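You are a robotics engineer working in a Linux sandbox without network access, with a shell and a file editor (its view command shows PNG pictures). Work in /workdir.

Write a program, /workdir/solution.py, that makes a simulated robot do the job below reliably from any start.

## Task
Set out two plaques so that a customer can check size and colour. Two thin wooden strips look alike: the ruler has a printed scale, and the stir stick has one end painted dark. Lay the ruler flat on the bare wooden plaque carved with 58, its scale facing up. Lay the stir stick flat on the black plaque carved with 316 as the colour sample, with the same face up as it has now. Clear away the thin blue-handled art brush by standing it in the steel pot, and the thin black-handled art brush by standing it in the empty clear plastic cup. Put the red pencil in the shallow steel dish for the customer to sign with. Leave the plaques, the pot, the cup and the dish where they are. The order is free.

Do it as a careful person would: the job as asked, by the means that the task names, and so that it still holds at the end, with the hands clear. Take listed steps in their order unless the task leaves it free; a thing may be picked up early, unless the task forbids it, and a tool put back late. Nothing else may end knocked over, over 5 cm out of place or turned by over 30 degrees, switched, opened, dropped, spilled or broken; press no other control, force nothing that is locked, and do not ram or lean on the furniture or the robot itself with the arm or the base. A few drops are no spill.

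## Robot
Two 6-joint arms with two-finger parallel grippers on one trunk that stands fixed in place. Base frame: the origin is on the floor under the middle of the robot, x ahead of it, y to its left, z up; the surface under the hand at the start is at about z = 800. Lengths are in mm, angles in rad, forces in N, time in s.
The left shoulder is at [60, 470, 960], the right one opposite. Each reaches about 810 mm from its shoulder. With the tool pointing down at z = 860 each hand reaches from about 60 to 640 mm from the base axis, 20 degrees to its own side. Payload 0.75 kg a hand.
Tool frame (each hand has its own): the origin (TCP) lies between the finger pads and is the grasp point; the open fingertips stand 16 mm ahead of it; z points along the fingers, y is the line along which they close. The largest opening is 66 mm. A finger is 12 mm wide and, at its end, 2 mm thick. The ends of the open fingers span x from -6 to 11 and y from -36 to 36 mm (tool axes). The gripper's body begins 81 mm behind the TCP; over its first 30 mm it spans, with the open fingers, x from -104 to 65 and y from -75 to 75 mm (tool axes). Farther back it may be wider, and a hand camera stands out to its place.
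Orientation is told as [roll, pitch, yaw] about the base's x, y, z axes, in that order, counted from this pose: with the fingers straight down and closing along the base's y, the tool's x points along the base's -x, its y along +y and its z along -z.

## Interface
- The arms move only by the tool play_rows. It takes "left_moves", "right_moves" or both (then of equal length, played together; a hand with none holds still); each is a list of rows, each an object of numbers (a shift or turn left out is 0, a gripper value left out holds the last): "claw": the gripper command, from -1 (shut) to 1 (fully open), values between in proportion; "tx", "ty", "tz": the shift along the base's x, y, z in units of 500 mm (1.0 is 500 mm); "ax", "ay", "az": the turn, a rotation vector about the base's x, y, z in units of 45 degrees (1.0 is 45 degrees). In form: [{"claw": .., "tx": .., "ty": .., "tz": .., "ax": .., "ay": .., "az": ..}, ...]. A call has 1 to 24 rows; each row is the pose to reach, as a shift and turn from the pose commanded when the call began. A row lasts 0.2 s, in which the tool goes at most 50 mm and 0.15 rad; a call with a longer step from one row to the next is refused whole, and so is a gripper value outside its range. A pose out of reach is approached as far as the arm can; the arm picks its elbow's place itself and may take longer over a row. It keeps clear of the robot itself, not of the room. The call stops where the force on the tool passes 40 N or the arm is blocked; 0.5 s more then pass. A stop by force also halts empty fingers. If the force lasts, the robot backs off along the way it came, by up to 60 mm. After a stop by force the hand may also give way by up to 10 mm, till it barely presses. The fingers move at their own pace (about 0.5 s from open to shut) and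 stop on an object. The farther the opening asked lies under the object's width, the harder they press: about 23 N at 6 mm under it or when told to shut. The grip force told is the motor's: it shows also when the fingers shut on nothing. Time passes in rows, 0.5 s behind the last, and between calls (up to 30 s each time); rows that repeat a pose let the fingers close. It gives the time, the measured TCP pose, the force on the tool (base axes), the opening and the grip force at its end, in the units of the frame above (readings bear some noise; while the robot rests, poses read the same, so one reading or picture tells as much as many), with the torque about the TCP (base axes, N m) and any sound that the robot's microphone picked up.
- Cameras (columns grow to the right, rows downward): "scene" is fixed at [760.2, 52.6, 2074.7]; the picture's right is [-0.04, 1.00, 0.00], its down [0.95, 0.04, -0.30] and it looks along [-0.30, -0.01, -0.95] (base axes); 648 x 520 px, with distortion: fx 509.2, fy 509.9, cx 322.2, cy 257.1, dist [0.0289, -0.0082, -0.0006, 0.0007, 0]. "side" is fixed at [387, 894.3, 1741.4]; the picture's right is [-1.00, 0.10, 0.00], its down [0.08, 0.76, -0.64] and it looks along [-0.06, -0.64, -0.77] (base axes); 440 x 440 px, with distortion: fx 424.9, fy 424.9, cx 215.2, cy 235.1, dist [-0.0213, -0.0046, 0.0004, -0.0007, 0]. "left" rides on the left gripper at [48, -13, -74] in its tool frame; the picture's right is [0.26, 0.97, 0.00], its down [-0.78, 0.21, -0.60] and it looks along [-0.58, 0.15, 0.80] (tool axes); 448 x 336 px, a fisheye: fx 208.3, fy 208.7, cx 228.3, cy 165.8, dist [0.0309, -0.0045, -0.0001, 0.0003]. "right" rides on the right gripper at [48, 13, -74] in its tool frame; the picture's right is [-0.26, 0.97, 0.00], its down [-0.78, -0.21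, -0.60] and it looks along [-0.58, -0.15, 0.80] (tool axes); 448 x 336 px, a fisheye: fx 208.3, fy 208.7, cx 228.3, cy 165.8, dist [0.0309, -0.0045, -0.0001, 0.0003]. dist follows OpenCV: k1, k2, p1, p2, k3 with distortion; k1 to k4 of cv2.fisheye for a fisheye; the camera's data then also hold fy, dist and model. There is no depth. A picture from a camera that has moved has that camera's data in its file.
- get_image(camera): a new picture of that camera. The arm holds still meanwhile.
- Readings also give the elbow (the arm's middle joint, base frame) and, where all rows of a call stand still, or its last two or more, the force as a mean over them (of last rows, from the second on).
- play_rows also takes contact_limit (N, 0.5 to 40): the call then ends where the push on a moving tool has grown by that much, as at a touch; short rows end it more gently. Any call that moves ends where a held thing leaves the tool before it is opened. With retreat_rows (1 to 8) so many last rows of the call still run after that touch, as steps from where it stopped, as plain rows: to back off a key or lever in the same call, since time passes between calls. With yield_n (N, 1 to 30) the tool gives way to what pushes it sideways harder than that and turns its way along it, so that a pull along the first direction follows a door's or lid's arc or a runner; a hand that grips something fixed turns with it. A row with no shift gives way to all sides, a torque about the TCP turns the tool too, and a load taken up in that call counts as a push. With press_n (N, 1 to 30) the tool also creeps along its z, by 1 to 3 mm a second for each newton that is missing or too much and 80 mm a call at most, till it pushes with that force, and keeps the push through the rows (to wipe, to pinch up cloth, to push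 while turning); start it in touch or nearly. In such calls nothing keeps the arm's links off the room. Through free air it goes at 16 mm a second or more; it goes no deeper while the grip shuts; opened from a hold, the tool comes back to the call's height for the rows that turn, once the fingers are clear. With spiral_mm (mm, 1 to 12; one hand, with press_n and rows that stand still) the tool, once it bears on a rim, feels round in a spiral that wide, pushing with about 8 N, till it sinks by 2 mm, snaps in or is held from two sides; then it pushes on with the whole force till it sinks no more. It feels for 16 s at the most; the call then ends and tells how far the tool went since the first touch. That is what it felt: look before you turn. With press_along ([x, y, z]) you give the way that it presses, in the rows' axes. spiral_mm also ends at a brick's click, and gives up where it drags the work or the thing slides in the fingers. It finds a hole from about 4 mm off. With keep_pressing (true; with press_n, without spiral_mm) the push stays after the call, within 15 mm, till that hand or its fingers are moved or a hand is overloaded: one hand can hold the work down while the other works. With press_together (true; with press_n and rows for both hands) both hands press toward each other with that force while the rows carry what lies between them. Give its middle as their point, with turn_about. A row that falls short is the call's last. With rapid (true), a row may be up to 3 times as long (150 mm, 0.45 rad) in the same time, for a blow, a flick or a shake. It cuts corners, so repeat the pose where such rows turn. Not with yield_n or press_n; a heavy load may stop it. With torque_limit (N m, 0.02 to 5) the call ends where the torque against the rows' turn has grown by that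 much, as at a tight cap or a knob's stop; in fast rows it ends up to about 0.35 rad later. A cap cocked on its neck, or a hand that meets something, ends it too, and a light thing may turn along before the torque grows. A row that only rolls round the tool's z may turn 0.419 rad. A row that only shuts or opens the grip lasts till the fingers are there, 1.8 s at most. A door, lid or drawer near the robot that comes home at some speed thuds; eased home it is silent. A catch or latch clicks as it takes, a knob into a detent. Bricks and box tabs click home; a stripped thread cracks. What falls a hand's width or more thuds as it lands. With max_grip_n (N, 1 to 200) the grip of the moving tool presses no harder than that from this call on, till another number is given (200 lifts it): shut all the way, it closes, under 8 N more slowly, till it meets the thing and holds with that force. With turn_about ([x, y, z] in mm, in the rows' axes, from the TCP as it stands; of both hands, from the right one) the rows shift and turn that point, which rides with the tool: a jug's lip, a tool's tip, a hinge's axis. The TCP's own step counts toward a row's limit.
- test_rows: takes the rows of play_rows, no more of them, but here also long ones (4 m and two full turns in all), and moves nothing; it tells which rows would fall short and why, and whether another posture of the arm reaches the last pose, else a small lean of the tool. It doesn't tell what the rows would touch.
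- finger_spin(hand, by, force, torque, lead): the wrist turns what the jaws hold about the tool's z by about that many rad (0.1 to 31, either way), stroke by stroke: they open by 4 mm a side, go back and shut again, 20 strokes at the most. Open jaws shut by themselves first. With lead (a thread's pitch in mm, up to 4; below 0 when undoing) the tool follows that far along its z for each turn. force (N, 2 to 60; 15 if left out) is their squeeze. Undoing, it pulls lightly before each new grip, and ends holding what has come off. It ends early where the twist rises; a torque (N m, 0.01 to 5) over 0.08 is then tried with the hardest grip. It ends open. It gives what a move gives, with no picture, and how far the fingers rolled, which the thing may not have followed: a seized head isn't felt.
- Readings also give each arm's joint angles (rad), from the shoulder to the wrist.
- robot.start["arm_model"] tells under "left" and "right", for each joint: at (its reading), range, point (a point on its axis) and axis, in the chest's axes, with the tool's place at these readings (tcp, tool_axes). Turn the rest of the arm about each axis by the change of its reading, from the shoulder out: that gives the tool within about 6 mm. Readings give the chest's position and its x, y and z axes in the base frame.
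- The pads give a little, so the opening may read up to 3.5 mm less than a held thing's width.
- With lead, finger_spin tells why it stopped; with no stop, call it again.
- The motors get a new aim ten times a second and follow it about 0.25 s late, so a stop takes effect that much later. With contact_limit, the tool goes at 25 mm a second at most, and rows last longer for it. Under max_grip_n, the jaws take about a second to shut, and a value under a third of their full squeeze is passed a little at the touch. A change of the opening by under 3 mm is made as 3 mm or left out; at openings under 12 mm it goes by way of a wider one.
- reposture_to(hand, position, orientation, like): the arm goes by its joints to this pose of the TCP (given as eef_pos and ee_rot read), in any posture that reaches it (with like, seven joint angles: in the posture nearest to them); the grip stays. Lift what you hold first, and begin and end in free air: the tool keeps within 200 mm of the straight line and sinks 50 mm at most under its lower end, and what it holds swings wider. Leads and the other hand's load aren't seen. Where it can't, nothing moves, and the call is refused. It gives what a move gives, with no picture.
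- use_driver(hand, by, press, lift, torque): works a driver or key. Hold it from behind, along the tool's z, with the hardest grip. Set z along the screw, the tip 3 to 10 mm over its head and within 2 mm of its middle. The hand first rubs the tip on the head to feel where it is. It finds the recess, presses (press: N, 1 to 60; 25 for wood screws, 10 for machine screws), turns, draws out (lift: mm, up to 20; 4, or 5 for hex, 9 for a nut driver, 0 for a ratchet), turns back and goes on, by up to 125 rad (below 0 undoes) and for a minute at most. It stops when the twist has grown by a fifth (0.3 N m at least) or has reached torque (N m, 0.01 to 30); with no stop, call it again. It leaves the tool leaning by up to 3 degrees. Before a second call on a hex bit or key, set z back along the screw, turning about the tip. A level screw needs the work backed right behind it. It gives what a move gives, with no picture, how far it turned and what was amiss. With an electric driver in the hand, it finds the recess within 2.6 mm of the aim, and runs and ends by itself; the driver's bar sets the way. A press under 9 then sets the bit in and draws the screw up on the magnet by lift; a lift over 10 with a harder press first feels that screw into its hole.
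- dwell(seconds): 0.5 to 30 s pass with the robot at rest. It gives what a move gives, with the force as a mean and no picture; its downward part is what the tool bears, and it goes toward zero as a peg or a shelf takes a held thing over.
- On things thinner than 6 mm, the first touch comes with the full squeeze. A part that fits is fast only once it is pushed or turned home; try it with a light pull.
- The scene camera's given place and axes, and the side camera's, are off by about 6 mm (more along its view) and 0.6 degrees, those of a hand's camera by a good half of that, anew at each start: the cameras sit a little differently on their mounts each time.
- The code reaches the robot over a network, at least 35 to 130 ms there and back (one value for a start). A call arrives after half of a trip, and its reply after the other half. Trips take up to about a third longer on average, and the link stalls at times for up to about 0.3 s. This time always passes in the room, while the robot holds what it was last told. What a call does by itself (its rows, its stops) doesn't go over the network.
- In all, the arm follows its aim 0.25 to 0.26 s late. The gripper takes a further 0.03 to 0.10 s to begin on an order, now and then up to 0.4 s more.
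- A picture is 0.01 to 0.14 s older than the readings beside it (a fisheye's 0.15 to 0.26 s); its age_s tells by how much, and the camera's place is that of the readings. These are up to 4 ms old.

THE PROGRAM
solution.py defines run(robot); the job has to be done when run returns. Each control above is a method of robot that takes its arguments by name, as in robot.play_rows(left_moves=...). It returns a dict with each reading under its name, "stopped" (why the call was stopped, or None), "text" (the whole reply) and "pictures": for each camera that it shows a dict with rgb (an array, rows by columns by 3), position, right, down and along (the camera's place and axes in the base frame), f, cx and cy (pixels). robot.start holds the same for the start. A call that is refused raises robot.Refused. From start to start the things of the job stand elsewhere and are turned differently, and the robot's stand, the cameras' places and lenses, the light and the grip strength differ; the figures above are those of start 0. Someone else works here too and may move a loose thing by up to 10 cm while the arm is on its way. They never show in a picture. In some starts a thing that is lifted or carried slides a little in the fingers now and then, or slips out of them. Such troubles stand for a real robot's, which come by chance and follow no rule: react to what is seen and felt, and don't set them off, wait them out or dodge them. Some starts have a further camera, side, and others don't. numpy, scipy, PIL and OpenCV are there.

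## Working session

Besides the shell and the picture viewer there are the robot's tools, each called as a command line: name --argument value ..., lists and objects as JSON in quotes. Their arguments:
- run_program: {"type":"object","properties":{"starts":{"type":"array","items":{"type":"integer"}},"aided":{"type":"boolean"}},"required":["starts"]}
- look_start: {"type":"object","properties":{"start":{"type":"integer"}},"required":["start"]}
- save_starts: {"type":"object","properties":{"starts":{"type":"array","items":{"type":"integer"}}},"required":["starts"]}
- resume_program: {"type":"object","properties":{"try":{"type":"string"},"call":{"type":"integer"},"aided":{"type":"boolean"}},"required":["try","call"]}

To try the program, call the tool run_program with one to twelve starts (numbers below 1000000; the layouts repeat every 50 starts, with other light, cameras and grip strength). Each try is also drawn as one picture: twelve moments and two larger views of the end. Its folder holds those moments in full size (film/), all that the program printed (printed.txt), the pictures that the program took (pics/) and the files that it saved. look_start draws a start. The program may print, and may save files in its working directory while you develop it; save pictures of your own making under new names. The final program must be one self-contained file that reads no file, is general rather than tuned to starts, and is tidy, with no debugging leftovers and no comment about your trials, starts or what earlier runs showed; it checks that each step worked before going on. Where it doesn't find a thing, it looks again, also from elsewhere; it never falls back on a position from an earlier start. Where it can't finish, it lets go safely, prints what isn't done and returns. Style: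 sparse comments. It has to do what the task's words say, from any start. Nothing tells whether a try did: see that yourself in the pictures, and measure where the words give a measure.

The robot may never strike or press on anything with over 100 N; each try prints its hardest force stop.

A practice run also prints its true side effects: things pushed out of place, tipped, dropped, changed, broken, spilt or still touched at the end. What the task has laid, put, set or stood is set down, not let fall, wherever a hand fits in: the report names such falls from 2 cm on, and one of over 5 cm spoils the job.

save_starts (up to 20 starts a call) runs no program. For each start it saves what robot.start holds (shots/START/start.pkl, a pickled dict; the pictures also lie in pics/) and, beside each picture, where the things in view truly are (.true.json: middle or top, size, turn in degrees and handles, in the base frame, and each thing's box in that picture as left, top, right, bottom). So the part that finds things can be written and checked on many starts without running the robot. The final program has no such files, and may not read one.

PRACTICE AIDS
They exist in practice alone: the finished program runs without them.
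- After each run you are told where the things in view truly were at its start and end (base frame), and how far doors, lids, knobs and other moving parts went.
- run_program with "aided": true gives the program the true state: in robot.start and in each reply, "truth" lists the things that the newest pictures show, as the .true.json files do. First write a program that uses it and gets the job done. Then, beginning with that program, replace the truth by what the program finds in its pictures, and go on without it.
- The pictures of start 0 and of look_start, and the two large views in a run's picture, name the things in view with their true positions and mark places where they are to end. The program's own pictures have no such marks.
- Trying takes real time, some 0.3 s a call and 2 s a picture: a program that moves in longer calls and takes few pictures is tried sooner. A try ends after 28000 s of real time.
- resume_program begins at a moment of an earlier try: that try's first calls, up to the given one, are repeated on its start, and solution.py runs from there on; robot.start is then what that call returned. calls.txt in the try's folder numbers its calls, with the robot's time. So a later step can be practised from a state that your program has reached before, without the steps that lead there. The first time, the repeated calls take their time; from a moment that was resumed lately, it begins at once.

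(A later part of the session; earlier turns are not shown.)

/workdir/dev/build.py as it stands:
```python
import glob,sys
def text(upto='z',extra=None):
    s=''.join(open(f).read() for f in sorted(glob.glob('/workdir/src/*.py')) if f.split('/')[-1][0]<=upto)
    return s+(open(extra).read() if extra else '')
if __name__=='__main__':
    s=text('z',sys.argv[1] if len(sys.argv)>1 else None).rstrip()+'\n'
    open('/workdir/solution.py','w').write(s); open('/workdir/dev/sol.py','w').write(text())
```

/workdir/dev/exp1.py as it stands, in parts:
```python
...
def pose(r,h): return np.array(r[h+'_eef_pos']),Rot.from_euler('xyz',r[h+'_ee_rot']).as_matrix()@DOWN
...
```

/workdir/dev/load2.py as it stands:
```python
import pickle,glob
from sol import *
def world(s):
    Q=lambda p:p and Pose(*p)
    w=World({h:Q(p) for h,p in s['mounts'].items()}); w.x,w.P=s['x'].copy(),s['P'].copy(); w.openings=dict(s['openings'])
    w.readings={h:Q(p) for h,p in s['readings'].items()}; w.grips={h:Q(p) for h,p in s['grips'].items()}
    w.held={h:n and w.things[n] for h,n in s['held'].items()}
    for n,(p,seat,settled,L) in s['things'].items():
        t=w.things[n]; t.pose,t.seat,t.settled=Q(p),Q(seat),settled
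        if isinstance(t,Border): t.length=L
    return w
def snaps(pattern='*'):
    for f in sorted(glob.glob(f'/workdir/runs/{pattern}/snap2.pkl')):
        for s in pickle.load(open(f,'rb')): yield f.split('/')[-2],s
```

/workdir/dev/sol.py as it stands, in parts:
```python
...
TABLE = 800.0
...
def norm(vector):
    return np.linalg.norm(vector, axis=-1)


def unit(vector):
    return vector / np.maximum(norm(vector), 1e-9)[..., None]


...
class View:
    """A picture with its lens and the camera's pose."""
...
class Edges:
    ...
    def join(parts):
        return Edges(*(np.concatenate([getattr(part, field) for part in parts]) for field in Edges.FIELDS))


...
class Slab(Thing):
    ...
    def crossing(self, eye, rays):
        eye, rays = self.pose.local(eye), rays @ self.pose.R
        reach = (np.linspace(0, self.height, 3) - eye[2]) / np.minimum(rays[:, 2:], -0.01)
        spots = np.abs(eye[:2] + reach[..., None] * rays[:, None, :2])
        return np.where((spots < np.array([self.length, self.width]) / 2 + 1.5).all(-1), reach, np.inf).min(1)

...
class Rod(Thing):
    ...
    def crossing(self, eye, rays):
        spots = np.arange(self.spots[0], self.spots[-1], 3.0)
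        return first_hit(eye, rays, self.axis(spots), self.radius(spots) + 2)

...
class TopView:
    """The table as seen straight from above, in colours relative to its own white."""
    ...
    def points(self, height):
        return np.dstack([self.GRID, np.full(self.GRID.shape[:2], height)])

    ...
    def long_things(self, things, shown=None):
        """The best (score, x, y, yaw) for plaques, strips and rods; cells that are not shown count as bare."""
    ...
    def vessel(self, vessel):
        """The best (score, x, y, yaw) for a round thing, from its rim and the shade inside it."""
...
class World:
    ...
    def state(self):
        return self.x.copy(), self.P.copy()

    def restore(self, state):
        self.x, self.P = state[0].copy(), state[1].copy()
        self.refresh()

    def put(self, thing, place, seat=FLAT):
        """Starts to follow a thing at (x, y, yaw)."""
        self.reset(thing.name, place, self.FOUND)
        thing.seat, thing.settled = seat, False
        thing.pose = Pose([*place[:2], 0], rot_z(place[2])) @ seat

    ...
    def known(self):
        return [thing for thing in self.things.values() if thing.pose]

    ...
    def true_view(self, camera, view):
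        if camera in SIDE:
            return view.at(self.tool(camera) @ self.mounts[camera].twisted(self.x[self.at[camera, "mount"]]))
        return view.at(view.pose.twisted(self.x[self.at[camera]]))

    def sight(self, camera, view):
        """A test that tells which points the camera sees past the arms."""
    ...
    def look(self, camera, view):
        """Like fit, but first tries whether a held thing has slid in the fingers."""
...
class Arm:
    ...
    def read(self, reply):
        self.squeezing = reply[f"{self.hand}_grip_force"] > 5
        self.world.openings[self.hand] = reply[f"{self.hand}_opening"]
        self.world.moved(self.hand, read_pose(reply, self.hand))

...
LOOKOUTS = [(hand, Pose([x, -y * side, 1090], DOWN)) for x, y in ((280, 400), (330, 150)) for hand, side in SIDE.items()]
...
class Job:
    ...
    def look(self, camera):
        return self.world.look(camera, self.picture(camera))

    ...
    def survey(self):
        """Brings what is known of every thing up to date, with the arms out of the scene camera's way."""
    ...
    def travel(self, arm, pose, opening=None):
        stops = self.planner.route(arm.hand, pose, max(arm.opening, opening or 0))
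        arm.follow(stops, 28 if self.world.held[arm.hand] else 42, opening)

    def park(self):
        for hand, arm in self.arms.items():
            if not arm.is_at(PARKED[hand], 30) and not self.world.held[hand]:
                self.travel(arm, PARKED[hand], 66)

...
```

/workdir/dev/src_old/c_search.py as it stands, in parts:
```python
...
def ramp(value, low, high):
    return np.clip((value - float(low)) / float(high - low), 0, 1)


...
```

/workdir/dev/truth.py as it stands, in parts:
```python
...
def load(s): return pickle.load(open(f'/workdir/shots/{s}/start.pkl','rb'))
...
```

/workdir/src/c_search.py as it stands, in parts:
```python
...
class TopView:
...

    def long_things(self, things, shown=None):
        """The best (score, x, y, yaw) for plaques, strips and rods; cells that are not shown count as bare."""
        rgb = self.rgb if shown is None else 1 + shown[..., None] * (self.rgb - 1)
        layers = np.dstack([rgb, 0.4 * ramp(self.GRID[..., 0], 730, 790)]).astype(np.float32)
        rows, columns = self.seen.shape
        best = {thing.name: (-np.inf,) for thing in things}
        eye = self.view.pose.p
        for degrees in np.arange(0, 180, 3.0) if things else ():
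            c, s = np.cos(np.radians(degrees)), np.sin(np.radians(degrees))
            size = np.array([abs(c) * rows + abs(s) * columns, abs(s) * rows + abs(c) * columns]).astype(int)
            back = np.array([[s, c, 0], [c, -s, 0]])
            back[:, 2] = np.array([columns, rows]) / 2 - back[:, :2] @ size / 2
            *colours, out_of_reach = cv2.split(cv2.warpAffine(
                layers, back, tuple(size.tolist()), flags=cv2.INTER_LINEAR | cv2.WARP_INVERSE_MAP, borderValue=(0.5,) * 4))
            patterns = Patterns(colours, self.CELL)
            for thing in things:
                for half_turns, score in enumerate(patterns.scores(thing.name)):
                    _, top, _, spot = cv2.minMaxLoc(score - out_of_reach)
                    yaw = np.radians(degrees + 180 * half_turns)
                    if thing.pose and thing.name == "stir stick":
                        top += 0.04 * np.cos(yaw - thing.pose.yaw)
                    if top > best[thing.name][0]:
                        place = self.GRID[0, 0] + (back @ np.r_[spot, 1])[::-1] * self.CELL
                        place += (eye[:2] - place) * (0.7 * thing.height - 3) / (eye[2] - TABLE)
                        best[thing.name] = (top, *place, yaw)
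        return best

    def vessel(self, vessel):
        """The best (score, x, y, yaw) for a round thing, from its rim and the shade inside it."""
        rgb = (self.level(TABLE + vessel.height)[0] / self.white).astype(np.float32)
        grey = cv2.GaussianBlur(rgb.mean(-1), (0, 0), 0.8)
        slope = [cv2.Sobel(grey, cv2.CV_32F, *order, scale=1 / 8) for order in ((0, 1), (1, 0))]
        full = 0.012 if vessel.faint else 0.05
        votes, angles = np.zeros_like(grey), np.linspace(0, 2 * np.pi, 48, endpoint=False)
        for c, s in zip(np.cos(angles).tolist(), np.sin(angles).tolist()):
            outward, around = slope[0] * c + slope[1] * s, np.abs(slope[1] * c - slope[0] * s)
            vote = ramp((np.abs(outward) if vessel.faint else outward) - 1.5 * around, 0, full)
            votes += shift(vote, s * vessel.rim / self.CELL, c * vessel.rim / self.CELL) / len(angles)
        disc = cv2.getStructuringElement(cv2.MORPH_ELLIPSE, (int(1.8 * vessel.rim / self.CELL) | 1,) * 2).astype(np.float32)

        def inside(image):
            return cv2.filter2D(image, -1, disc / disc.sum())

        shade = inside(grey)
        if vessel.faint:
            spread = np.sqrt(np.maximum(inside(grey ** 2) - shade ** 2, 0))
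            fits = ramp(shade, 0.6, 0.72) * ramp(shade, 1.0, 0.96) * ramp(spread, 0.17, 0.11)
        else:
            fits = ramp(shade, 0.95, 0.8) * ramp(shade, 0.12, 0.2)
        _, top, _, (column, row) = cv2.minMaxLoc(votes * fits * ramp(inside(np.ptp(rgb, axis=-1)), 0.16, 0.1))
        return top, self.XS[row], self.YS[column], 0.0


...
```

```bash
cd /workdir/dev; cat > exp5.py <<'EOF'

# experiment: pictures from the lookouts
def _work(j):
    j.survey()
    for hand, lookout in LOOKOUTS:
        j.travel(j.arms[hand], lookout, 66)
        j.look(hand)
        j.park()
Job.work = _work
EOF
cat trace.py exp5.py > /tmp/e.py; python build.py /tmp/e.py
```

```text
(no output)
```

run_program --starts '[100,103,106,109,112,115,118,121,124,127]' --aided true

```text
start 100: the program ran to its end; ended at 37 s after 15 calls; force stops 0; side effects: none; picture: runs/018_start100/film.png
truly, at the start (base frame, mm): ruler middle [437.0, -365.0, 801.0], turned -98.0 degrees; bare plaque middle [672.0, -346.0, 809.0], turned -94.0 degrees; stir stick middle [470.0, 190.0, 802.0], turned -90.0 degrees; black plaque middle [610.0, 160.0, 809.0], turned -90.0 degrees; art brush middle [410.0, 179.0, 805.0], turned 110.0 degrees; brush pot middle [466.0, -4.0, 852.0], turned 87.0 degrees; art brush middle [333.0, -352.0, 805.0], turned -101.0 degrees; mixing cup middle [348.0, -134.0, 843.0], turned -67.0 degrees; pencil middle [320.0, 133.0, 804.0], turned 72.0 degrees; steel parts dish middle [372.0, 522.0, 820.0], turned 50.0 degrees; right table drawer middle [510.0, -205.0, 701.0], slid to 0.0 (shut 0.0, open 320.0)
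truly, at the end (base frame, mm): ruler middle [437.0, -365.0, 801.0], turned -98.0 degrees; bare plaque middle [672.0, -346.0, 809.0], turned -94.0 degrees; stir stick middle [470.0, 190.0, 802.0], turned -90.0 degrees; black plaque middle [610.0, 160.0, 809.0], turned -90.0 degrees; art brush middle [410.0, 179.0, 805.0], turned 110.0 degrees; brush pot middle [466.0, -4.0, 852.0], turned 87.0 degrees; art brush middle [333.0, -352.0, 805.0], turned -101.0 degrees; mixing cup middle [348.0, -134.0, 843.0], turned -67.0 degrees; pencil middle [320.0, 133.0, 804.0], turned 72.0 degrees; steel parts dish middle [372.0, 522.0, 820.0], turned 50.0 degrees
truly, parts that move: right table drawer slides from 0 (shut) to 320 (open) mm: 0 at the start, 0 to 0 on the way, 0 at the end
Not done: the ruler is not in its place at the bare plaque.
Not done: the stir stick is not in its place at the black plaque.
Not done: the pencil is not in its place at the dish.
Not done: the blue brush is not in its place at the pot.
Not done: the black brush is not in its place at the cup.

start 103: the program ran to its end; ended at 36 s after 15 calls; force stops 0; side effects: none; picture: runs/018_start103/film.png
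truly, at the start (base frame, mm): ruler middle [420.0, -320.0, 801.0], turned -90.0 degrees; bare plaque middle [523.0, -400.0, 809.0], turned -89.0 degrees; stir stick middle [420.0, 190.0, 802.0], turned -90.0 degrees; black plaque middle [560.0, 160.0, 809.0], turned -90.0 degrees; art brush middle [298.0, 327.0, 805.0], turned -50.0 degrees; brush pot middle [450.0, -60.0, 852.0], turned -90.0 degrees; art brush middle [271.0, -353.0, 805.0], turned -72.0 degrees; mixing cup middle [333.0, -169.0, 843.0], turned 104.0 degrees; pencil middle [315.0, -16.0, 804.0], turned 20.0 degrees; steel parts dish middle [355.0, 544.0, 820.0], turned 76.0 degrees
truly, at the end (base frame, mm): ruler middle [420.0, -320.0, 801.0], turned -90.0 degrees; bare plaque middle [523.0, -400.0, 809.0], turned -89.0 degrees; stir stick middle [420.0, 190.0, 802.0], turned -90.0 degrees; black plaque middle [560.0, 160.0, 809.0], turned -90.0 degrees; art brush middle [298.0, 327.0, 805.0], turned -50.0 degrees; brush pot middle [450.0, -60.0, 852.0], turned -90.0 degrees; art brush middle [271.0, -353.0, 805.0], turned -72.0 degrees; mixing cup middle [333.0, -169.0, 843.0], turned 104.0 degrees; pencil middle [315.0, -16.0, 804.0], turned 20.0 degrees; steel parts dish middle [355.0, 544.0, 820.0], turned 76.0 degrees
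Not done: the ruler is not in its place at the bare plaque.
Not done: the stir stick is not in its place at the black plaque.
Not done: the pencil is not in its place at the dish.
Not done: the blue brush is not in its place at the pot.
Not done: the black brush is not in its place at the cup.

start 106: the program ran to its end; ended at 36 s after 15 calls; force stops 0; side effects: none; picture: runs/018_start106/film.png
truly, at the start (base frame, mm): ruler middle [471.0, -521.0, 801.0], turned -98.0 degrees; bare plaque middle [622.0, -430.0, 809.0], turned 85.0 degrees; stir stick middle [470.0, 90.0, 802.0], turned -90.0 degrees; black plaque middle [610.0, 60.0, 809.0], turned -90.0 degrees; art brush middle [436.0, 83.0, 805.0], turned -87.0 degrees; brush pot middle [500.0, -160.0, 852.0], turned -90.0 degrees; art brush middle [335.0, -545.0, 805.0], turned -60.0 degrees; mixing cup middle [386.0, -258.0, 843.0], turned 64.0 degrees; pencil middle [361.0, -105.0, 804.0], turned 144.0 degrees; steel parts dish middle [525.0, 375.0, 820.0], turned 97.0 degrees
truly, at the end (base frame, mm): ruler middle [471.0, -521.0, 801.0], turned -98.0 degrees; bare plaque middle [622.0, -430.0, 809.0], turned 85.0 degrees; stir stick middle [470.0, 90.0, 802.0], turned -90.0 degrees; black plaque middle [610.0, 60.0, 809.0], turned -90.0 degrees; art brush middle [436.0, 83.0, 805.0], turned -87.0 degrees; brush pot middle [500.0, -160.0, 852.0], turned -90.0 degrees; art brush middle [335.0, -545.0, 805.0], turned -60.0 degrees; mixing cup middle [386.0, -258.0, 843.0], turned 64.0 degrees; pencil middle [361.0, -105.0, 804.0], turned 144.0 degrees; steel parts dish middle [525.0, 375.0, 820.0], turned 97.0 degrees
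truly, parts that move: middle table drawer slides from 0 (shut) to 320 (open) mm: 0 at the start, 0 to 0 on the way, 0 at the end
Not done: the ruler is not in its place at the bare plaque.
Not done: the stir stick is not in its place at the black plaque.
Not done: the pencil is not in its place at the dish.
Not done: the blue brush is not in its place at the pot.
Not done: the black brush is not in its place at the cup.

start 109: the program ran to its end; ended at 36 s after 15 calls; force stops 0; side effects: none; picture: runs/018_start109/film.png
truly, at the start (base frame, mm): ruler middle [517.0, -290.0, 801.0], turned -105.0 degrees; bare plaque middle [711.0, -324.0, 809.0], turned -86.0 degrees; stir stick middle [470.0, 190.0, 802.0], turned -90.0 degrees; black plaque middle [610.0, 161.0, 809.0], turned -90.0 degrees; art brush middle [386.0, 299.0, 805.0], turned 116.0 degrees; brush pot middle [478.0, -22.0, 852.0], turned -164.0 degrees; art brush middle [348.0, -350.0, 805.0], turned 123.0 degrees; mixing cup middle [383.0, -170.0, 843.0], turned -57.0 degrees; pencil middle [323.0, 96.0, 804.0], turned 75.0 degrees; steel parts dish middle [383.0, 523.0, 820.0], turned 106.0 degrees
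truly, at the end (base frame, mm): ruler middle [517.0, -290.0, 801.0], turned -105.0 degrees; bare plaque middle [711.0, -324.0, 809.0], turned -86.0 degrees; stir stick middle [470.0, 190.0, 802.0], turned -90.0 degrees; black plaque middle [610.0, 161.0, 809.0], turned -90.0 degrees; art brush middle [386.0, 299.0, 805.0], turned 116.0 degrees; brush pot middle [478.0, -22.0, 852.0], turned -164.0 degrees; art brush middle [348.0, -350.0, 805.0], turned 123.0 degrees; mixing cup middle [383.0, -170.0, 843.0], turned -57.0 degrees; pencil middle [323.0, 96.0, 804.0], turned 75.0 degrees; steel parts dish middle [383.0, 523.0, 820.0], turned 106.0 degrees
truly, parts that move: right table drawer slides from 0 (shut) to 320 (open) mm: 0 at the start, 0 to 0 on the way, 0 at the end
Not done: the ruler is not in its place at the bare plaque.
Not done: the stir stick is not in its place at the black plaque.
Not done: the pencil is not in its place at the dish.
Not done: the blue brush is not in its place at the pot.
Not done: the black brush is not in its place at the cup.

start 112: the program ran to its end; ended at 37 s after 15 calls; force stops 0; side effects: none; picture: runs/018_start112/film.png
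truly, at the start (base frame, mm): ruler middle [449.0, -343.0, 801.0], turned 87.0 degrees; bare plaque middle [574.0, -330.0, 809.0], turned 93.0 degrees; stir stick middle [420.0, 140.0, 802.0], turned -90.0 degrees; black plaque middle [560.0, 111.0, 809.0], turned -90.0 degrees; art brush middle [335.0, 320.0, 805.0], turned 95.0 degrees; brush pot middle [429.0, -99.0, 852.0], turned -1.0 degrees; art brush middle [319.0, -436.0, 805.0], turned -63.0 degrees; mixing cup middle [308.0, -167.0, 843.0], turned 161.0 degrees; pencil middle [283.0, 84.0, 804.0], turned -52.0 degrees; steel parts dish middle [476.0, 474.0, 820.0], turned -111.0 degrees
truly, at the end (base frame, mm): ruler middle [449.0, -343.0, 801.0], turned 87.0 degrees; bare plaque middle [574.0, -330.0, 809.0], turned 93.0 degrees; stir stick middle [420.0, 140.0, 802.0], turned -90.0 degrees; black plaque middle [560.0, 111.0, 809.0], turned -90.0 degrees; art brush middle [335.0, 320.0, 805.0], turned 95.0 degrees; brush pot middle [429.0, -99.0, 852.0], turned -1.0 degrees; art brush middle [319.0, -436.0, 805.0], turned -63.0 degrees; mixing cup middle [308.0, -167.0, 843.0], turned 161.0 degrees; pencil middle [283.0, 84.0, 804.0], turned -52.0 degrees; steel parts dish middle [476.0, 474.0, 820.0], turned -111.0 degrees
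Not done: the ruler is not in its place at the bare plaque.
Not done: the stir stick is not in its place at the black plaque.
Not done: the pencil is not in its place at the dish.
Not done: the blue brush is not in its place at the pot.
Not done: the black brush is not in its place at the cup.

start 115: the program ran to its end; ended at 37 s after 15 calls; force stops 0; side effects: none; picture: runs/018_start115/film.png
truly, at the start (base frame, mm): ruler middle [445.0, -435.0, 801.0], turned -83.0 degrees; bare plaque middle [560.0, -400.0, 809.0], turned -90.0 degrees; stir stick middle [420.0, 90.0, 802.0], turned -90.0 degrees; black plaque middle [560.0, 61.0, 809.0], turned -90.0 degrees; art brush middle [319.0, 258.0, 805.0], turned 0.0 degrees; brush pot middle [422.0, -127.0, 852.0], turned 79.0 degrees; art brush middle [320.0, -408.0, 805.0], turned 64.0 degrees; mixing cup middle [289.0, -210.0, 843.0], turned 36.0 degrees; pencil middle [334.0, 23.0, 804.0], turned -69.0 degrees; steel parts dish middle [472.0, 500.0, 820.0], turned 111.0 degrees
truly, at the end (base frame, mm): ruler middle [445.0, -435.0, 801.0], turned -83.0 degrees; bare plaque middle [560.0, -400.0, 809.0], turned -90.0 degrees; stir stick middle [420.0, 90.0, 802.0], turned -90.0 degrees; black plaque middle [560.0, 61.0, 809.0], turned -90.0 degrees; art brush middle [319.0, 258.0, 805.0], turned 0.0 degrees; brush pot middle [422.0, -127.0, 852.0], turned 79.0 degrees; art brush middle [320.0, -408.0, 805.0], turned 64.0 degrees; mixing cup middle [289.0, -210.0, 843.0], turned 36.0 degrees; pencil middle [334.0, 23.0, 804.0], turned -69.0 degrees; steel parts dish middle [472.0, 500.0, 820.0], turned 111.0 degrees
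Not done: the ruler is not in its place at the bare plaque.
Not done: the stir stick is not in its place at the black plaque.
Not done: the pencil is not in its place at the dish.
Not done: the blue brush is not in its place at the pot.
Not done: the black brush is not in its place at the cup.

start 118: the program ran to its end; ended at 36 s after 15 calls; force stops 0; side effects: none; picture: runs/018_start118/film.png
truly, at the start (base frame, mm): ruler middle [424.0, -439.0, 801.0], turned -90.0 degrees; bare plaque middle [624.0, -440.0, 809.0], turned -91.0 degrees; stir stick middle [446.0, 54.0, 802.0], turned 84.0 degrees; black plaque middle [560.0, 110.0, 809.0], turned -90.0 degrees; art brush middle [305.0, 203.0, 805.0], turned 51.0 degrees; brush pot middle [446.0, -183.0, 852.0], turned -15.0 degrees; art brush middle [400.0, -477.0, 805.0], turned -90.0 degrees; mixing cup middle [326.0, -225.0, 843.0], turned 13.0 degrees; pencil middle [284.0, -16.0, 804.0], turned 81.0 degrees; steel parts dish middle [408.0, 485.0, 820.0], turned 29.0 degrees
truly, at the end (base frame, mm): ruler middle [424.0, -439.0, 801.0], turned -90.0 degrees; bare plaque middle [624.0, -440.0, 809.0], turned -91.0 degrees; stir stick middle [446.0, 54.0, 802.0], turned 84.0 degrees; black plaque middle [560.0, 110.0, 809.0], turned -90.0 degrees; art brush middle [305.0, 203.0, 805.0], turned 51.0 degrees; brush pot middle [446.0, -183.0, 852.0], turned -15.0 degrees; art brush middle [400.0, -477.0, 805.0], turned -90.0 degrees; mixing cup middle [326.0, -225.0, 843.0], turned 13.0 degrees; pencil middle [284.0, -16.0, 804.0], turned 81.0 degrees; steel parts dish middle [408.0, 485.0, 820.0], turned 29.0 degrees
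Not done: the ruler is not in its place at the bare plaque.
Not done: the stir stick is not in its place at the black plaque.
Not done: the pencil is not in its place at the dish.
Not done: the blue brush is not in its place at the pot.
Not done: the black brush is not in its place at the cup.

start 121: the program ran to its end; ended at 37 s after 15 calls; force stops 0; side effects: none; picture: runs/018_start121/film.png
truly, at the start (base frame, mm): ruler middle [411.0, -338.0, 801.0], turned -82.0 degrees; bare plaque middle [610.0, -460.0, 809.0], turned 88.0 degrees; stir stick middle [446.0, 112.0, 802.0], turned 90.0 degrees; black plaque middle [560.0, 110.0, 809.0], turned -90.0 degrees; art brush middle [306.0, 273.0, 805.0], turned 136.0 degrees; brush pot middle [403.0, -96.0, 852.0], turned 90.0 degrees; art brush middle [298.0, -519.0, 805.0], turned 118.0 degrees; mixing cup middle [294.0, -216.0, 843.0], turned 66.0 degrees; pencil middle [301.0, -17.0, 804.0], turned 76.0 degrees; steel parts dish middle [353.0, 476.0, 820.0], turned 86.0 degrees
truly, at the end (base frame, mm): ruler middle [411.0, -338.0, 801.0], turned -82.0 degrees; bare plaque middle [610.0, -460.0, 809.0], turned 88.0 degrees; stir stick middle [446.0, 112.0, 802.0], turned 90.0 degrees; black plaque middle [560.0, 110.0, 809.0], turned -90.0 degrees; art brush middle [306.0, 273.0, 805.0], turned 136.0 degrees; brush pot middle [403.0, -96.0, 852.0], turned 90.0 degrees; art brush middle [298.0, -519.0, 805.0], turned 118.0 degrees; mixing cup middle [294.0, -216.0, 843.0], turned 66.0 degrees; pencil middle [301.0, -17.0, 804.0], turned 76.0 degrees; steel parts dish middle [353.0, 476.0, 820.0], turned 86.0 degrees
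Not done: the ruler is not in its place at the bare plaque.
Not done: the stir stick is not in its place at the black plaque.
Not done: the pencil is not in its place at the dish.
Not done: the blue brush is not in its place at the pot.
Not done: the black brush is not in its place at the cup.

start 124: the program ran to its end; ended at 36 s after 15 calls; force stops 0; side effects: none; picture: runs/018_start124/film.png
truly, at the start (base frame, mm): ruler middle [472.0, -553.0, 801.0], turned 83.0 degrees; bare plaque middle [665.0, -428.0, 809.0], turned 81.0 degrees; stir stick middle [492.0, 59.0, 802.0], turned -82.0 degrees; black plaque middle [610.0, 60.0, 809.0], turned -90.0 degrees; art brush middle [344.0, 198.0, 805.0], turned 80.0 degrees; brush pot middle [494.0, -212.0, 852.0], turned 154.0 degrees; art brush middle [315.0, -454.0, 805.0], turned 93.0 degrees; mixing cup middle [357.0, -276.0, 843.0], turned -5.0 degrees; pencil middle [371.0, -106.0, 804.0], turned 95.0 degrees; steel parts dish middle [484.0, 435.0, 820.0], turned 93.0 degrees; right table drawer middle [510.0, -305.0, 701.0], slid to 0.0 (shut 0.0, open 320.0)
truly, at the end (base frame, mm): ruler middle [472.0, -553.0, 801.0], turned 83.0 degrees; bare plaque middle [665.0, -428.0, 809.0], turned 81.0 degrees; stir stick middle [492.0, 59.0, 802.0], turned -82.0 degrees; black plaque middle [610.0, 60.0, 809.0], turned -90.0 degrees; art brush middle [344.0, 198.0, 805.0], turned 80.0 degrees; brush pot middle [494.0, -212.0, 852.0], turned 154.0 degrees; art brush middle [315.0, -454.0, 805.0], turned 93.0 degrees; mixing cup middle [357.0, -276.0, 843.0], turned -5.0 degrees; pencil middle [371.0, -106.0, 804.0], turned 95.0 degrees; steel parts dish middle [484.0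, 435.0, 820.0], turned 93.0 degrees
truly, parts that move: right table drawer slides from 0 (shut) to 320 (open) mm: 0 at the start, 0 to 0 on the way, 0 at the end; middle table drawer slides from 0 (shut) to 320 (open) mm: 0 at the start, 0 to 0 on the way, 0 at the end
Not done: the ruler is not in its place at the bare plaque.
Not done: the stir stick is not in its place at the black plaque.
Not done: the pencil is not in its place at the dish.
Not done: the blue brush is not in its place at the pot.
Not done: the black brush is not in its place at the cup.

start 127: the program ran to its end; ended at 37 s after 15 calls; force stops 0; side effects: none; picture: runs/018_start127/film.png
truly, at the start (base frame, mm): ruler middle [420.0, -320.0, 801.0], turned -90.0 degrees; bare plaque middle [560.0, -300.0, 809.0], turned -90.0 degrees; stir stick middle [420.0, 190.0, 802.0], turned -90.0 degrees; black plaque middle [560.0, 161.0, 809.0], turned -90.0 degrees; art brush middle [308.0, 299.0, 805.0], turned 63.0 degrees; brush pot middle [433.0, -34.0, 852.0], turned 0.0 degrees; art brush middle [380.0, -430.0, 805.0], turned -96.0 degrees; mixing cup middle [302.0, -114.0, 843.0], turned -46.0 degrees; pencil middle [365.0, 79.0, 804.0], turned -87.0 degrees; steel parts dish middle [422.0, 554.0, 820.0], turned -147.0 degrees
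truly, at the end (base frame, mm): ruler middle [420.0, -320.0, 801.0], turned -90.0 degrees; bare plaque middle [560.0, -300.0, 809.0], turned -90.0 degrees; stir stick middle [420.0, 190.0, 802.0], turned -90.0 degrees; black plaque middle [560.0, 161.0, 809.0], turned -90.0 degrees; art brush middle [308.0, 299.0, 805.0], turned 63.0 degrees; brush pot middle [433.0, -34.0, 852.0], turned 0.0 degrees; art brush middle [380.0, -430.0, 805.0], turned -96.0 degrees; mixing cup middle [302.0, -114.0, 843.0], turned -46.0 degrees; pencil middle [365.0, 79.0, 804.0], turned -87.0 degrees; steel parts dish middle [422.0, 554.0, 820.0], turned -147.0 degrees
Not done: the ruler is not in its place at the bare plaque.
Not done: the stir stick is not in its place at the black plaque.
Not done: the pencil is not in its place at the dish.
Not done: the blue brush is not in its place at the pot.
Not done: the black brush is not in its place at the cup.
```

```bash
cd /workdir/dev; export OMP_NUM_THREADS=1; python snap2.py $(cd ../runs; ls -d 018_*) | tail -3; cat > lo.py <<'EOF'
from load2 import *
import sys
np.set_printoptions(linewidth=200,precision=2,suppress=True)
R=float(sys.argv[1]) if len(sys.argv)>1 else 300
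out=[]
for run,s in snaps('018_*'):
    if s['cam']=='scene': continue
    hand=s['cam']; w=world(s); view=View(s['pic']); w.look(hand,view)
    top=TopView(w.true_view(hand,view)); pts=top.points(TABLE)
    shown=w.sight(hand,top.view)(pts.reshape(-1,3)).reshape(top.seen.shape)
    c=top.view.pose.p[:2]+[130,0]
    shown&=norm(top.GRID-c)<R
    things=[t for t in w.known() if not isinstance(t,Border)]
    found=top.long_things([t for t in things if not isinstance(t,Vessel)],shown)
    found.update({t.name:top.vessel(t) for t in things if isinstance(t,Vessel)})
    st=w.state()
    for t in things:
        true=t.pose; sc,*pl=found[t.name]
        w.put(t,pl); m=w.look(hand,view)[t.name]
        d=norm(t.pose.p[:2]-true.p[:2]); dy=0 if isinstance(t,Vessel) else abs((np.degrees(t.pose.yaw-true.yaw)+180)%360-180)
        out.append((run,s['call'],t.name,sc,d,dy,m.found,m.expected,*(np.array(pl[:2])-top.view.pose.p[:2]),*(true.p[:2]-top.view.pose.p[:2])))
        w.restore(st)
pickle.dump(out,open('/tmp/lo.pkl','wb'))
EOF
time python lo.py 330; cat > lo2.py <<'EOF'
import pickle,numpy as np
O=pickle.load(open('/tmp/lo.pkl','rb'))
for n in dict.fromkeys(o[2] for o in O):
    T=[o for o in O if o[2]==n and o[4]<15]; F=[o for o in O if o[2]==n and o[4]>=15]
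    best={}
    for o in T: best[o[0]]=max(best.get(o[0],(0,)),(o[3],o[6]/max(o[7],1),o[7],o[5]))
    print(n,'runs found',len(best),'best true',' '.join(f'{a:.2f}/{b:.2f}'+('!' if 20<e else '') for a,b,c,e in sorted(best.values())))
    print('    false',' '.join(f'{o[3]:.2f}/{o[6]/max(o[7],1):.2f}({o[4]:.0f};{o[8]:.0f},{o[9]:.0f})' for o in sorted(F,key=lambda o:-o[3])[:7]))
EOF
python lo2.py
```

```text
Not done: the blue brush is not in its place at the pot.
Not done: the black brush is not in its place at the cup.
018_start127 6 15 15
ruler runs found 9 best true 0.53/1.00 0.59/1.00 0.61/1.00 0.62/1.00 0.63/1.00 0.76/1.00 0.92/1.00 0.97/1.00 0.97/1.00
    false 0.85/1.00(36;222,-86) 0.79/0.80(41;192,-94) 0.71/0.90(88;193,-68) 0.68/0.53(505;135,54) 0.68/0.50(478;140,1) 0.66/0.54(541;139,-34) 0.65/0.55(515;143,57)
stir stick runs found 8 best true 0.55/0.99 0.61/1.00 0.68/1.00 0.89/1.00 0.98/1.00 1.03/1.00 1.03/1.00 1.03/1.00
    false 0.65/0.62(359;116,-113) 0.64/0.00(584;135,-256) 0.64/0.00(463;194,-24) 0.64/0.83(652;189,-74) 0.63/0.70(359;172,139) 0.62/0.00(509;141,-181) 0.59/1.00(606;244,-125)
bare plaque runs found 1 best true 0.80/1.00
    false 0.79/0.99(15;376,-67) 0.69/0.96(29;379,-80) 0.69/1.00(59;300,-75) 0.59/1.00(23;285,-139) 0.57/0.90(76;335,-91) 0.54/0.30(29;391,-53) 0.51/0.96(26;296,-159)
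black plaque runs found 0 best true 
    false 0.67/1.00(30;344,54) 0.66/0.99(27;341,53) 0.64/0.66(498;374,-49) 0.62/0.99(565;374,-67) 0.60/0.62(577;374,-80) 0.59/0.97(45;294,75) 0.58/0.60(514;388,-62)
blue brush runs found 10 best true 0.88/0.93 0.97/1.00 0.99/1.00 1.00/1.00 1.00/0.95 1.00/1.00 1.00/1.00 1.00/1.00 1.00/1.00 1.00/1.00
    false 0.87/0.95(637;106,-156) 0.52/0.82(112;53,-136) 0.50/0.43(61;48,271) 0.47/0.85(52;149,281) 0.45/0.00(631;338,-113) 0.42/0.00(725;353,43) 0.39/0.17(668;166,-187)
black brush runs found 9 best true 0.88/1.00 0.94/0.94 0.94/1.00 0.95/0.94 0.99/0.96 1.00/0.91 1.00/0.95 1.00/1.00 1.00/1.00
    false 0.71/0.57(65;107,-227) 0.70/0.55(64;9,-231) 0.65/0.48(322;83,0) 0.57/0.72(595;2,-200) 0.54/0.85(568;175,70) 0.53/0.79(171;139,-321) 0.52/0.76(507;180,-307)
pencil runs found 10 best true 1.00/1.00 1.00/1.00 1.00/1.00 1.00/1.00 1.00/1.00 1.00/1.00 1.00/1.00 1.00/1.00 1.00/1.00 1.00/1.00
    false 1.00/0.97(24;63,134) 1.00/0.90(21;50,259) 0.98/0.81(400;227,-102) 0.96/0.95(15;39,-144) 0.86/0.80(23;136,257) 0.86/0.85(27;36,252) 0.83/0.76(466;235,-72)
pot runs found 6 best true 0.61/1.00 0.66/0.72 0.78/0.66 0.81/0.63 0.83/0.83 0.85/0.98
    false 0.68/0.74(534;554,-157) 0.68/0.77(463;557,-115) 0.67/0.62(448;518,29) 0.67/0.59(496;521,21) 0.67/0.57(450;519,-9) 0.66/0.57(433;528,65) 0.66/0.68(462;552,-120)
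cup runs found 9 best true 0.58/0.86 0.78/0.94 0.82/0.97 0.88/0.97 0.90/0.96 0.90/0.83 0.91/0.88 0.92/0.96 0.92/0.84
    false 0.79/0.65(711;199,42) 0.73/0.61(632;323,196) 0.70/0.50(641;332,202) 0.70/0.59(687;367,15) 0.69/0.63(680;354,13) 0.66/0.64(732;478,4) 0.65/0.53(645;364,154)
dish runs found 10 best true 0.70/0.90 0.73/1.00 0.76/0.75 0.77/1.00 0.79/0.95 0.79/0.82 0.86/0.93 0.87/0.92 0.88/0.92 0.89/0.92
    false 0.46/0.28(328;254,41) 0.46/0.23(279;304,29) 0.43/0.33(524;294,50) 0.43/0.36(189;298,52) 0.42/0.11(532;304,428) 0.37/0.26(462;298,49) 0.33/0.49(1221;314,-276)
real	2m54.485s
user	2m51.039s
sys	0m10.360s
```

```bash
cd /workdir/dev; export OMP_NUM_THREADS=1; python - <<'EOF'
import re
p='/workdir/src/c_search.py'; s=open(p).read()
s=s.replace('''    def vessel(self, vessel):
        """The best (score, x, y, yaw) for a round thing, from its rim and the shade inside it."""''','''    def vessel(self, vessel, shown):
        """The best (score, x, y, yaw) for a round thing, from its rim and the shade inside it."""''')
s=s.replace("cv2.minMaxLoc(votes * fits * ramp(inside(np.ptp(rgb, axis=-1)), 0.16, 0.1))","cv2.minMaxLoc(votes * fits * shown * ramp(inside(np.ptp(rgb, axis=-1)), 0.16, 0.1))")
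s=s.replace('''    def long_things(self, things, shown=None):''','''    def long_things(self, things, shown):''')
s=s.replace('''        rgb = self.rgb if shown is None else 1 + shown[..., None] * (self.rgb - 1)
        layers = np.dstack([rgb, 0.4 * ramp(self.GRID[..., 0], 730, 790)]).astype(np.float32)''','''        layers = np.dstack([1 + shown[..., None] * (self.rgb - 1), 0.4 * ramp(self.GRID[..., 0], 730, 790)]).astype(np.float32)''')
open(p,'w').write(s)
EOF
python build.py; cat > lo.py <<'EOF'
from load2 import *
import sys
np.set_printoptions(linewidth=200,precision=2,suppress=True)
R=float(sys.argv[1]); part=int(sys.argv[2])
out=[]
for i,(run,s) in enumerate(snaps('018_*')):
    if s['cam']=='scene' or i%2!=part: continue
    hand=s['cam']; w=world(s); view=View(s['pic']); w.look(hand,view)
    top=TopView(w.true_view(hand,view)); pts=top.points(TABLE).reshape(-1,3); eye=top.view.pose.p
    shown0=w.sight(hand,top.view)(pts)&(norm(pts[:,:2]-eye[:2]-[130,0])<R)
    rays=unit(pts[shown0]-eye)
    hit={t.name:np.isfinite(t.crossing(eye,rays)) for t in w.known()}
    things=[t for t in w.known() if not isinstance(t,Border) and 'plaque' not in t.name]
    st=w.state()
    for t in things:
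        shown=shown0.copy(); shown[shown0]=~np.any([h for n,h in hit.items() if n!=t.name],0); shown=shown.reshape(top.seen.shape)
        shown=ndimage.binary_erosion(shown,iterations=2)
        true=t.pose; sc,*pl=top.vessel(t,shown) if isinstance(t,Vessel) else top.long_things([t],shown)[t.name]
        w.put(t,pl); m=w.look(hand,view); e=m[t.name,'ends']; m=m[t.name]
        d=norm(t.pose.p[:2]-true.p[:2]); dy=0 if isinstance(t,Vessel) else abs((np.degrees(t.pose.yaw-true.yaw)+180)%360-180)
        out.append((run,s['call'],t.name,sc,d,dy,m.found,m.expected,*(np.array(pl[:2])-top.view.pose.p[:2]),*(true.p[:2]-top.view.pose.p[:2]),e.found,e.expected))
        w.restore(st)
pickle.dump(out,open(f'/tmp/lo{part}.pkl','wb'))
EOF
sed -i "s#O=pickle.load(open('/tmp/lo.pkl','rb'))#O=sum((pickle.load(open(f'/tmp/lo{i}.pkl','rb')) for i in (0,1)),[])#" lo2.py
time (python lo.py 380 0 & python lo.py 380 1; wait); python lo2.py
```

```text
ruler runs found 10 best true 0.39/1.00 0.59/1.00 0.60/1.00 0.60/1.00 0.62/1.00 0.65/1.00 0.75/1.00 0.96/1.00 0.97/1.00 1.00/1.00
    false 0.82/0.95(41;223,-91) 0.76/0.72(69;200,-122) 0.69/0.85(95;192,-75) 0.59/0.73(125;214,-77) 0.52/0.57(143;243,-37) 0.50/0.63(154;183,-90) 0.28/0.47(683;454,152)
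stir stick runs found 8 best true 0.52/0.99 0.65/1.00 0.77/1.00 0.81/1.00 0.92/1.00 1.03/1.00 1.03/1.00 1.03/1.00
    false 0.41/0.16(349;431,182) 0.39/0.20(337;434,174) 0.34/0.17(484;402,260) 0.33/0.17(337;425,43) 0.32/0.14(336;422,48) 0.31/0.27(430;418,41) 0.31/0.29(378;424,47)
blue brush runs found 10 best true 0.77/1.00 0.82/0.93 0.86/0.98 0.90/1.00 0.95/1.00 0.99/1.00 1.00/1.00 1.00/1.00 1.00/1.00 1.00/1.00
    false 0.75/0.63(60;151,270) 0.40/0.86(626;92,-153) 0.28/0.31(108;100,329) 0.25/0.06(541;354,41) 0.25/0.30(512;345,37) 0.23/0.11(480;391,57) 0.23/0.09(771;424,-211)
black brush runs found 9 best true 0.88/1.00 0.94/0.94 0.95/0.94 0.97/1.00 0.99/0.96 1.00/0.91 1.00/0.95 1.00/1.00 1.00/1.00
    false 0.75/0.55(56;106,-242) 0.67/0.62(67;117,-282) 0.62/0.34(669;199,40) 0.56/0.42(607;200,41) 0.56/0.48(640;201,49) 0.54/0.40(588;196,61) 0.53/0.31(723;203,39)
pencil runs found 10 best true 0.98/1.00 1.00/1.00 1.00/1.00 1.00/1.00 1.00/1.00 1.00/1.00 1.00/1.00 1.00/1.00 1.00/1.00 1.00/1.00
    false 1.00/0.97(24;63,134) 0.93/0.95(15;39,-144) 0.68/0.60(57;84,-307) 0.61/0.74(68;60,300) 0.39/0.35(43;134,374) 0.39/0.42(512;441,-32) 0.38/1.00(17;71,-391)
pot runs found 7 best true 0.55/0.70 0.61/1.00 0.66/0.72 0.78/0.66 0.81/0.63 0.83/0.83 0.85/0.98
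    false 0.61/0.45(573;317,120) 0.60/0.49(585;317,85) 0.60/0.42(663;311,80) 0.60/0.39(552;312,123) 0.59/0.54(542;346,123) 0.59/0.58(576;312,50) 0.55/0.69(383;485,110)
cup runs found 9 best true 0.58/0.86 0.78/0.94 0.82/0.97 0.88/0.97 0.90/0.96 0.90/0.83 0.91/0.88 0.92/0.96 0.92/0.84
    false 0.73/0.61(632;323,196) 0.70/0.50(641;332,202) 0.70/0.59(687;367,15) 0.69/0.63(680;354,13) 0.66/0.64(732;478,4) 0.65/0.51(769;459,30) 0.65/0.53(645;364,154)
dish runs found 10 best true 0.70/0.90 0.73/1.00 0.75/0.97 0.75/0.92 0.76/0.75 0.77/1.00 0.78/0.93 0.79/0.95 0.79/0.82 0.88/0.92
    false 0.37/0.48(33;97,353) 0.34/0.54(41;163,316) 0.33/0.38(33;95,353) 0.33/0.54(43;159,336) 0.28/0.29(42;68,369) 0.28/0.31(57;113,375) 0.25/0.19(1018;225,-156)
real	1m48.923s
user	3m26.392s
sys	0m6.295s
```

```bash
cd /workdir/runs; grep -B2 -h "SETBACK the .* arm did not" 01[5-7]*/log.txt | grep -v "^--" | cut -c1-210 | head -70
```

```text
[145] TEXT stopped in row 1 (right hand): the force on the tool passed its limit at 40 N (the readings are from after the stop); the commanded pose is now the measured one
[145]  press [289.6, -443.2, 816.3] [-2.3, 1.1, -2.8] 13.3 229.8
[145] SETBACK the right arm did not finish a move (stopped in row 1 (right hand): the force on the tool passed its limit at 40 N (the readings are from after the stop); the commanded pose is now the measured on
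[83] TEXT stopped in row 1 (left hand): the force on the tool passed its limit at 40 N (the readings are from after the stop); the commanded pose is now the measured one
[83]  press [345.0, 260.2, 816.3] [-2.7, 3.4, 0.4] 8.2 120.9
[83] SETBACK the left arm did not finish a move (stopped in row 1 (left hand): the force on the tool passed its limit at 40 N (the readings are from after the stop); the commanded pose is now the measured one)
[173]  move l  [363. -59. 829.] err [ 1.  -2.3  5. ] [-0.4 -0.1 -0.3] F [0.7, -1.4, -8.6] o 25.9 t 313.1
[174] TEXT stopped in row 2 (left hand): the force on the tool passed its limit at 40 N (the readings are from after the stop); the commanded pose is now the measured one
[174] SETBACK the left arm did not finish a move (stopped in row 2 (left hand): the force on the tool passed its limit at 40 N (the readings are from after the stop); the commanded pose is now the measured one)
[181]  move l  [363. -60. 853.] err [ 0.4  0.2 -3.7] [0.9 0.4 0. ] F [-14.4, 32.7, 0.3] o 25.9 t 328.0
[182] TEXT stopped in row 3 (left hand): the force on the tool passed its limit at 40 N (the readings are from after the stop); the commanded pose is now the measured one
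[182] SETBACK the left arm did not finish a move (stopped in row 3 (left hand): the force on the tool passed its limit at 40 N (the readings are from after the stop); the commanded pose is now the measured one)
[341] look left all:56/59 blackpl:17/17 pencil:38/42 e:4/4  dl [-0.1 -0.2 -0.2][ 0. -0.  0.]
[342] TEXT stopped in row 5 (left hand): the force on the tool passed its limit at 40 N (the readings are from after the stop); the commanded pose is now the measured one
[342] SETBACK the left arm did not finish a move (stopped in row 5 (left hand): the force on the tool passed its limit at 40 N (the readings are from after the stop); the commanded pose is now the measured one)
[350]  move l  [368. -59. 827.] err [ 1.6  1.  -3.4] [ 0.3 -0.2  0.3] F [4.1, -9.1, 4.2] o 25.5 t 631.8
[351] TEXT stopped in row 3 (left hand): the force on the tool passed its limit at 40 N (the readings are from after the stop); the commanded pose is now the measured one
[351] SETBACK the left arm did not finish a move (stopped in row 3 (left hand): the force on the tool passed its limit at 40 N (the readings are from after the stop); the commanded pose is now the measured one)
```

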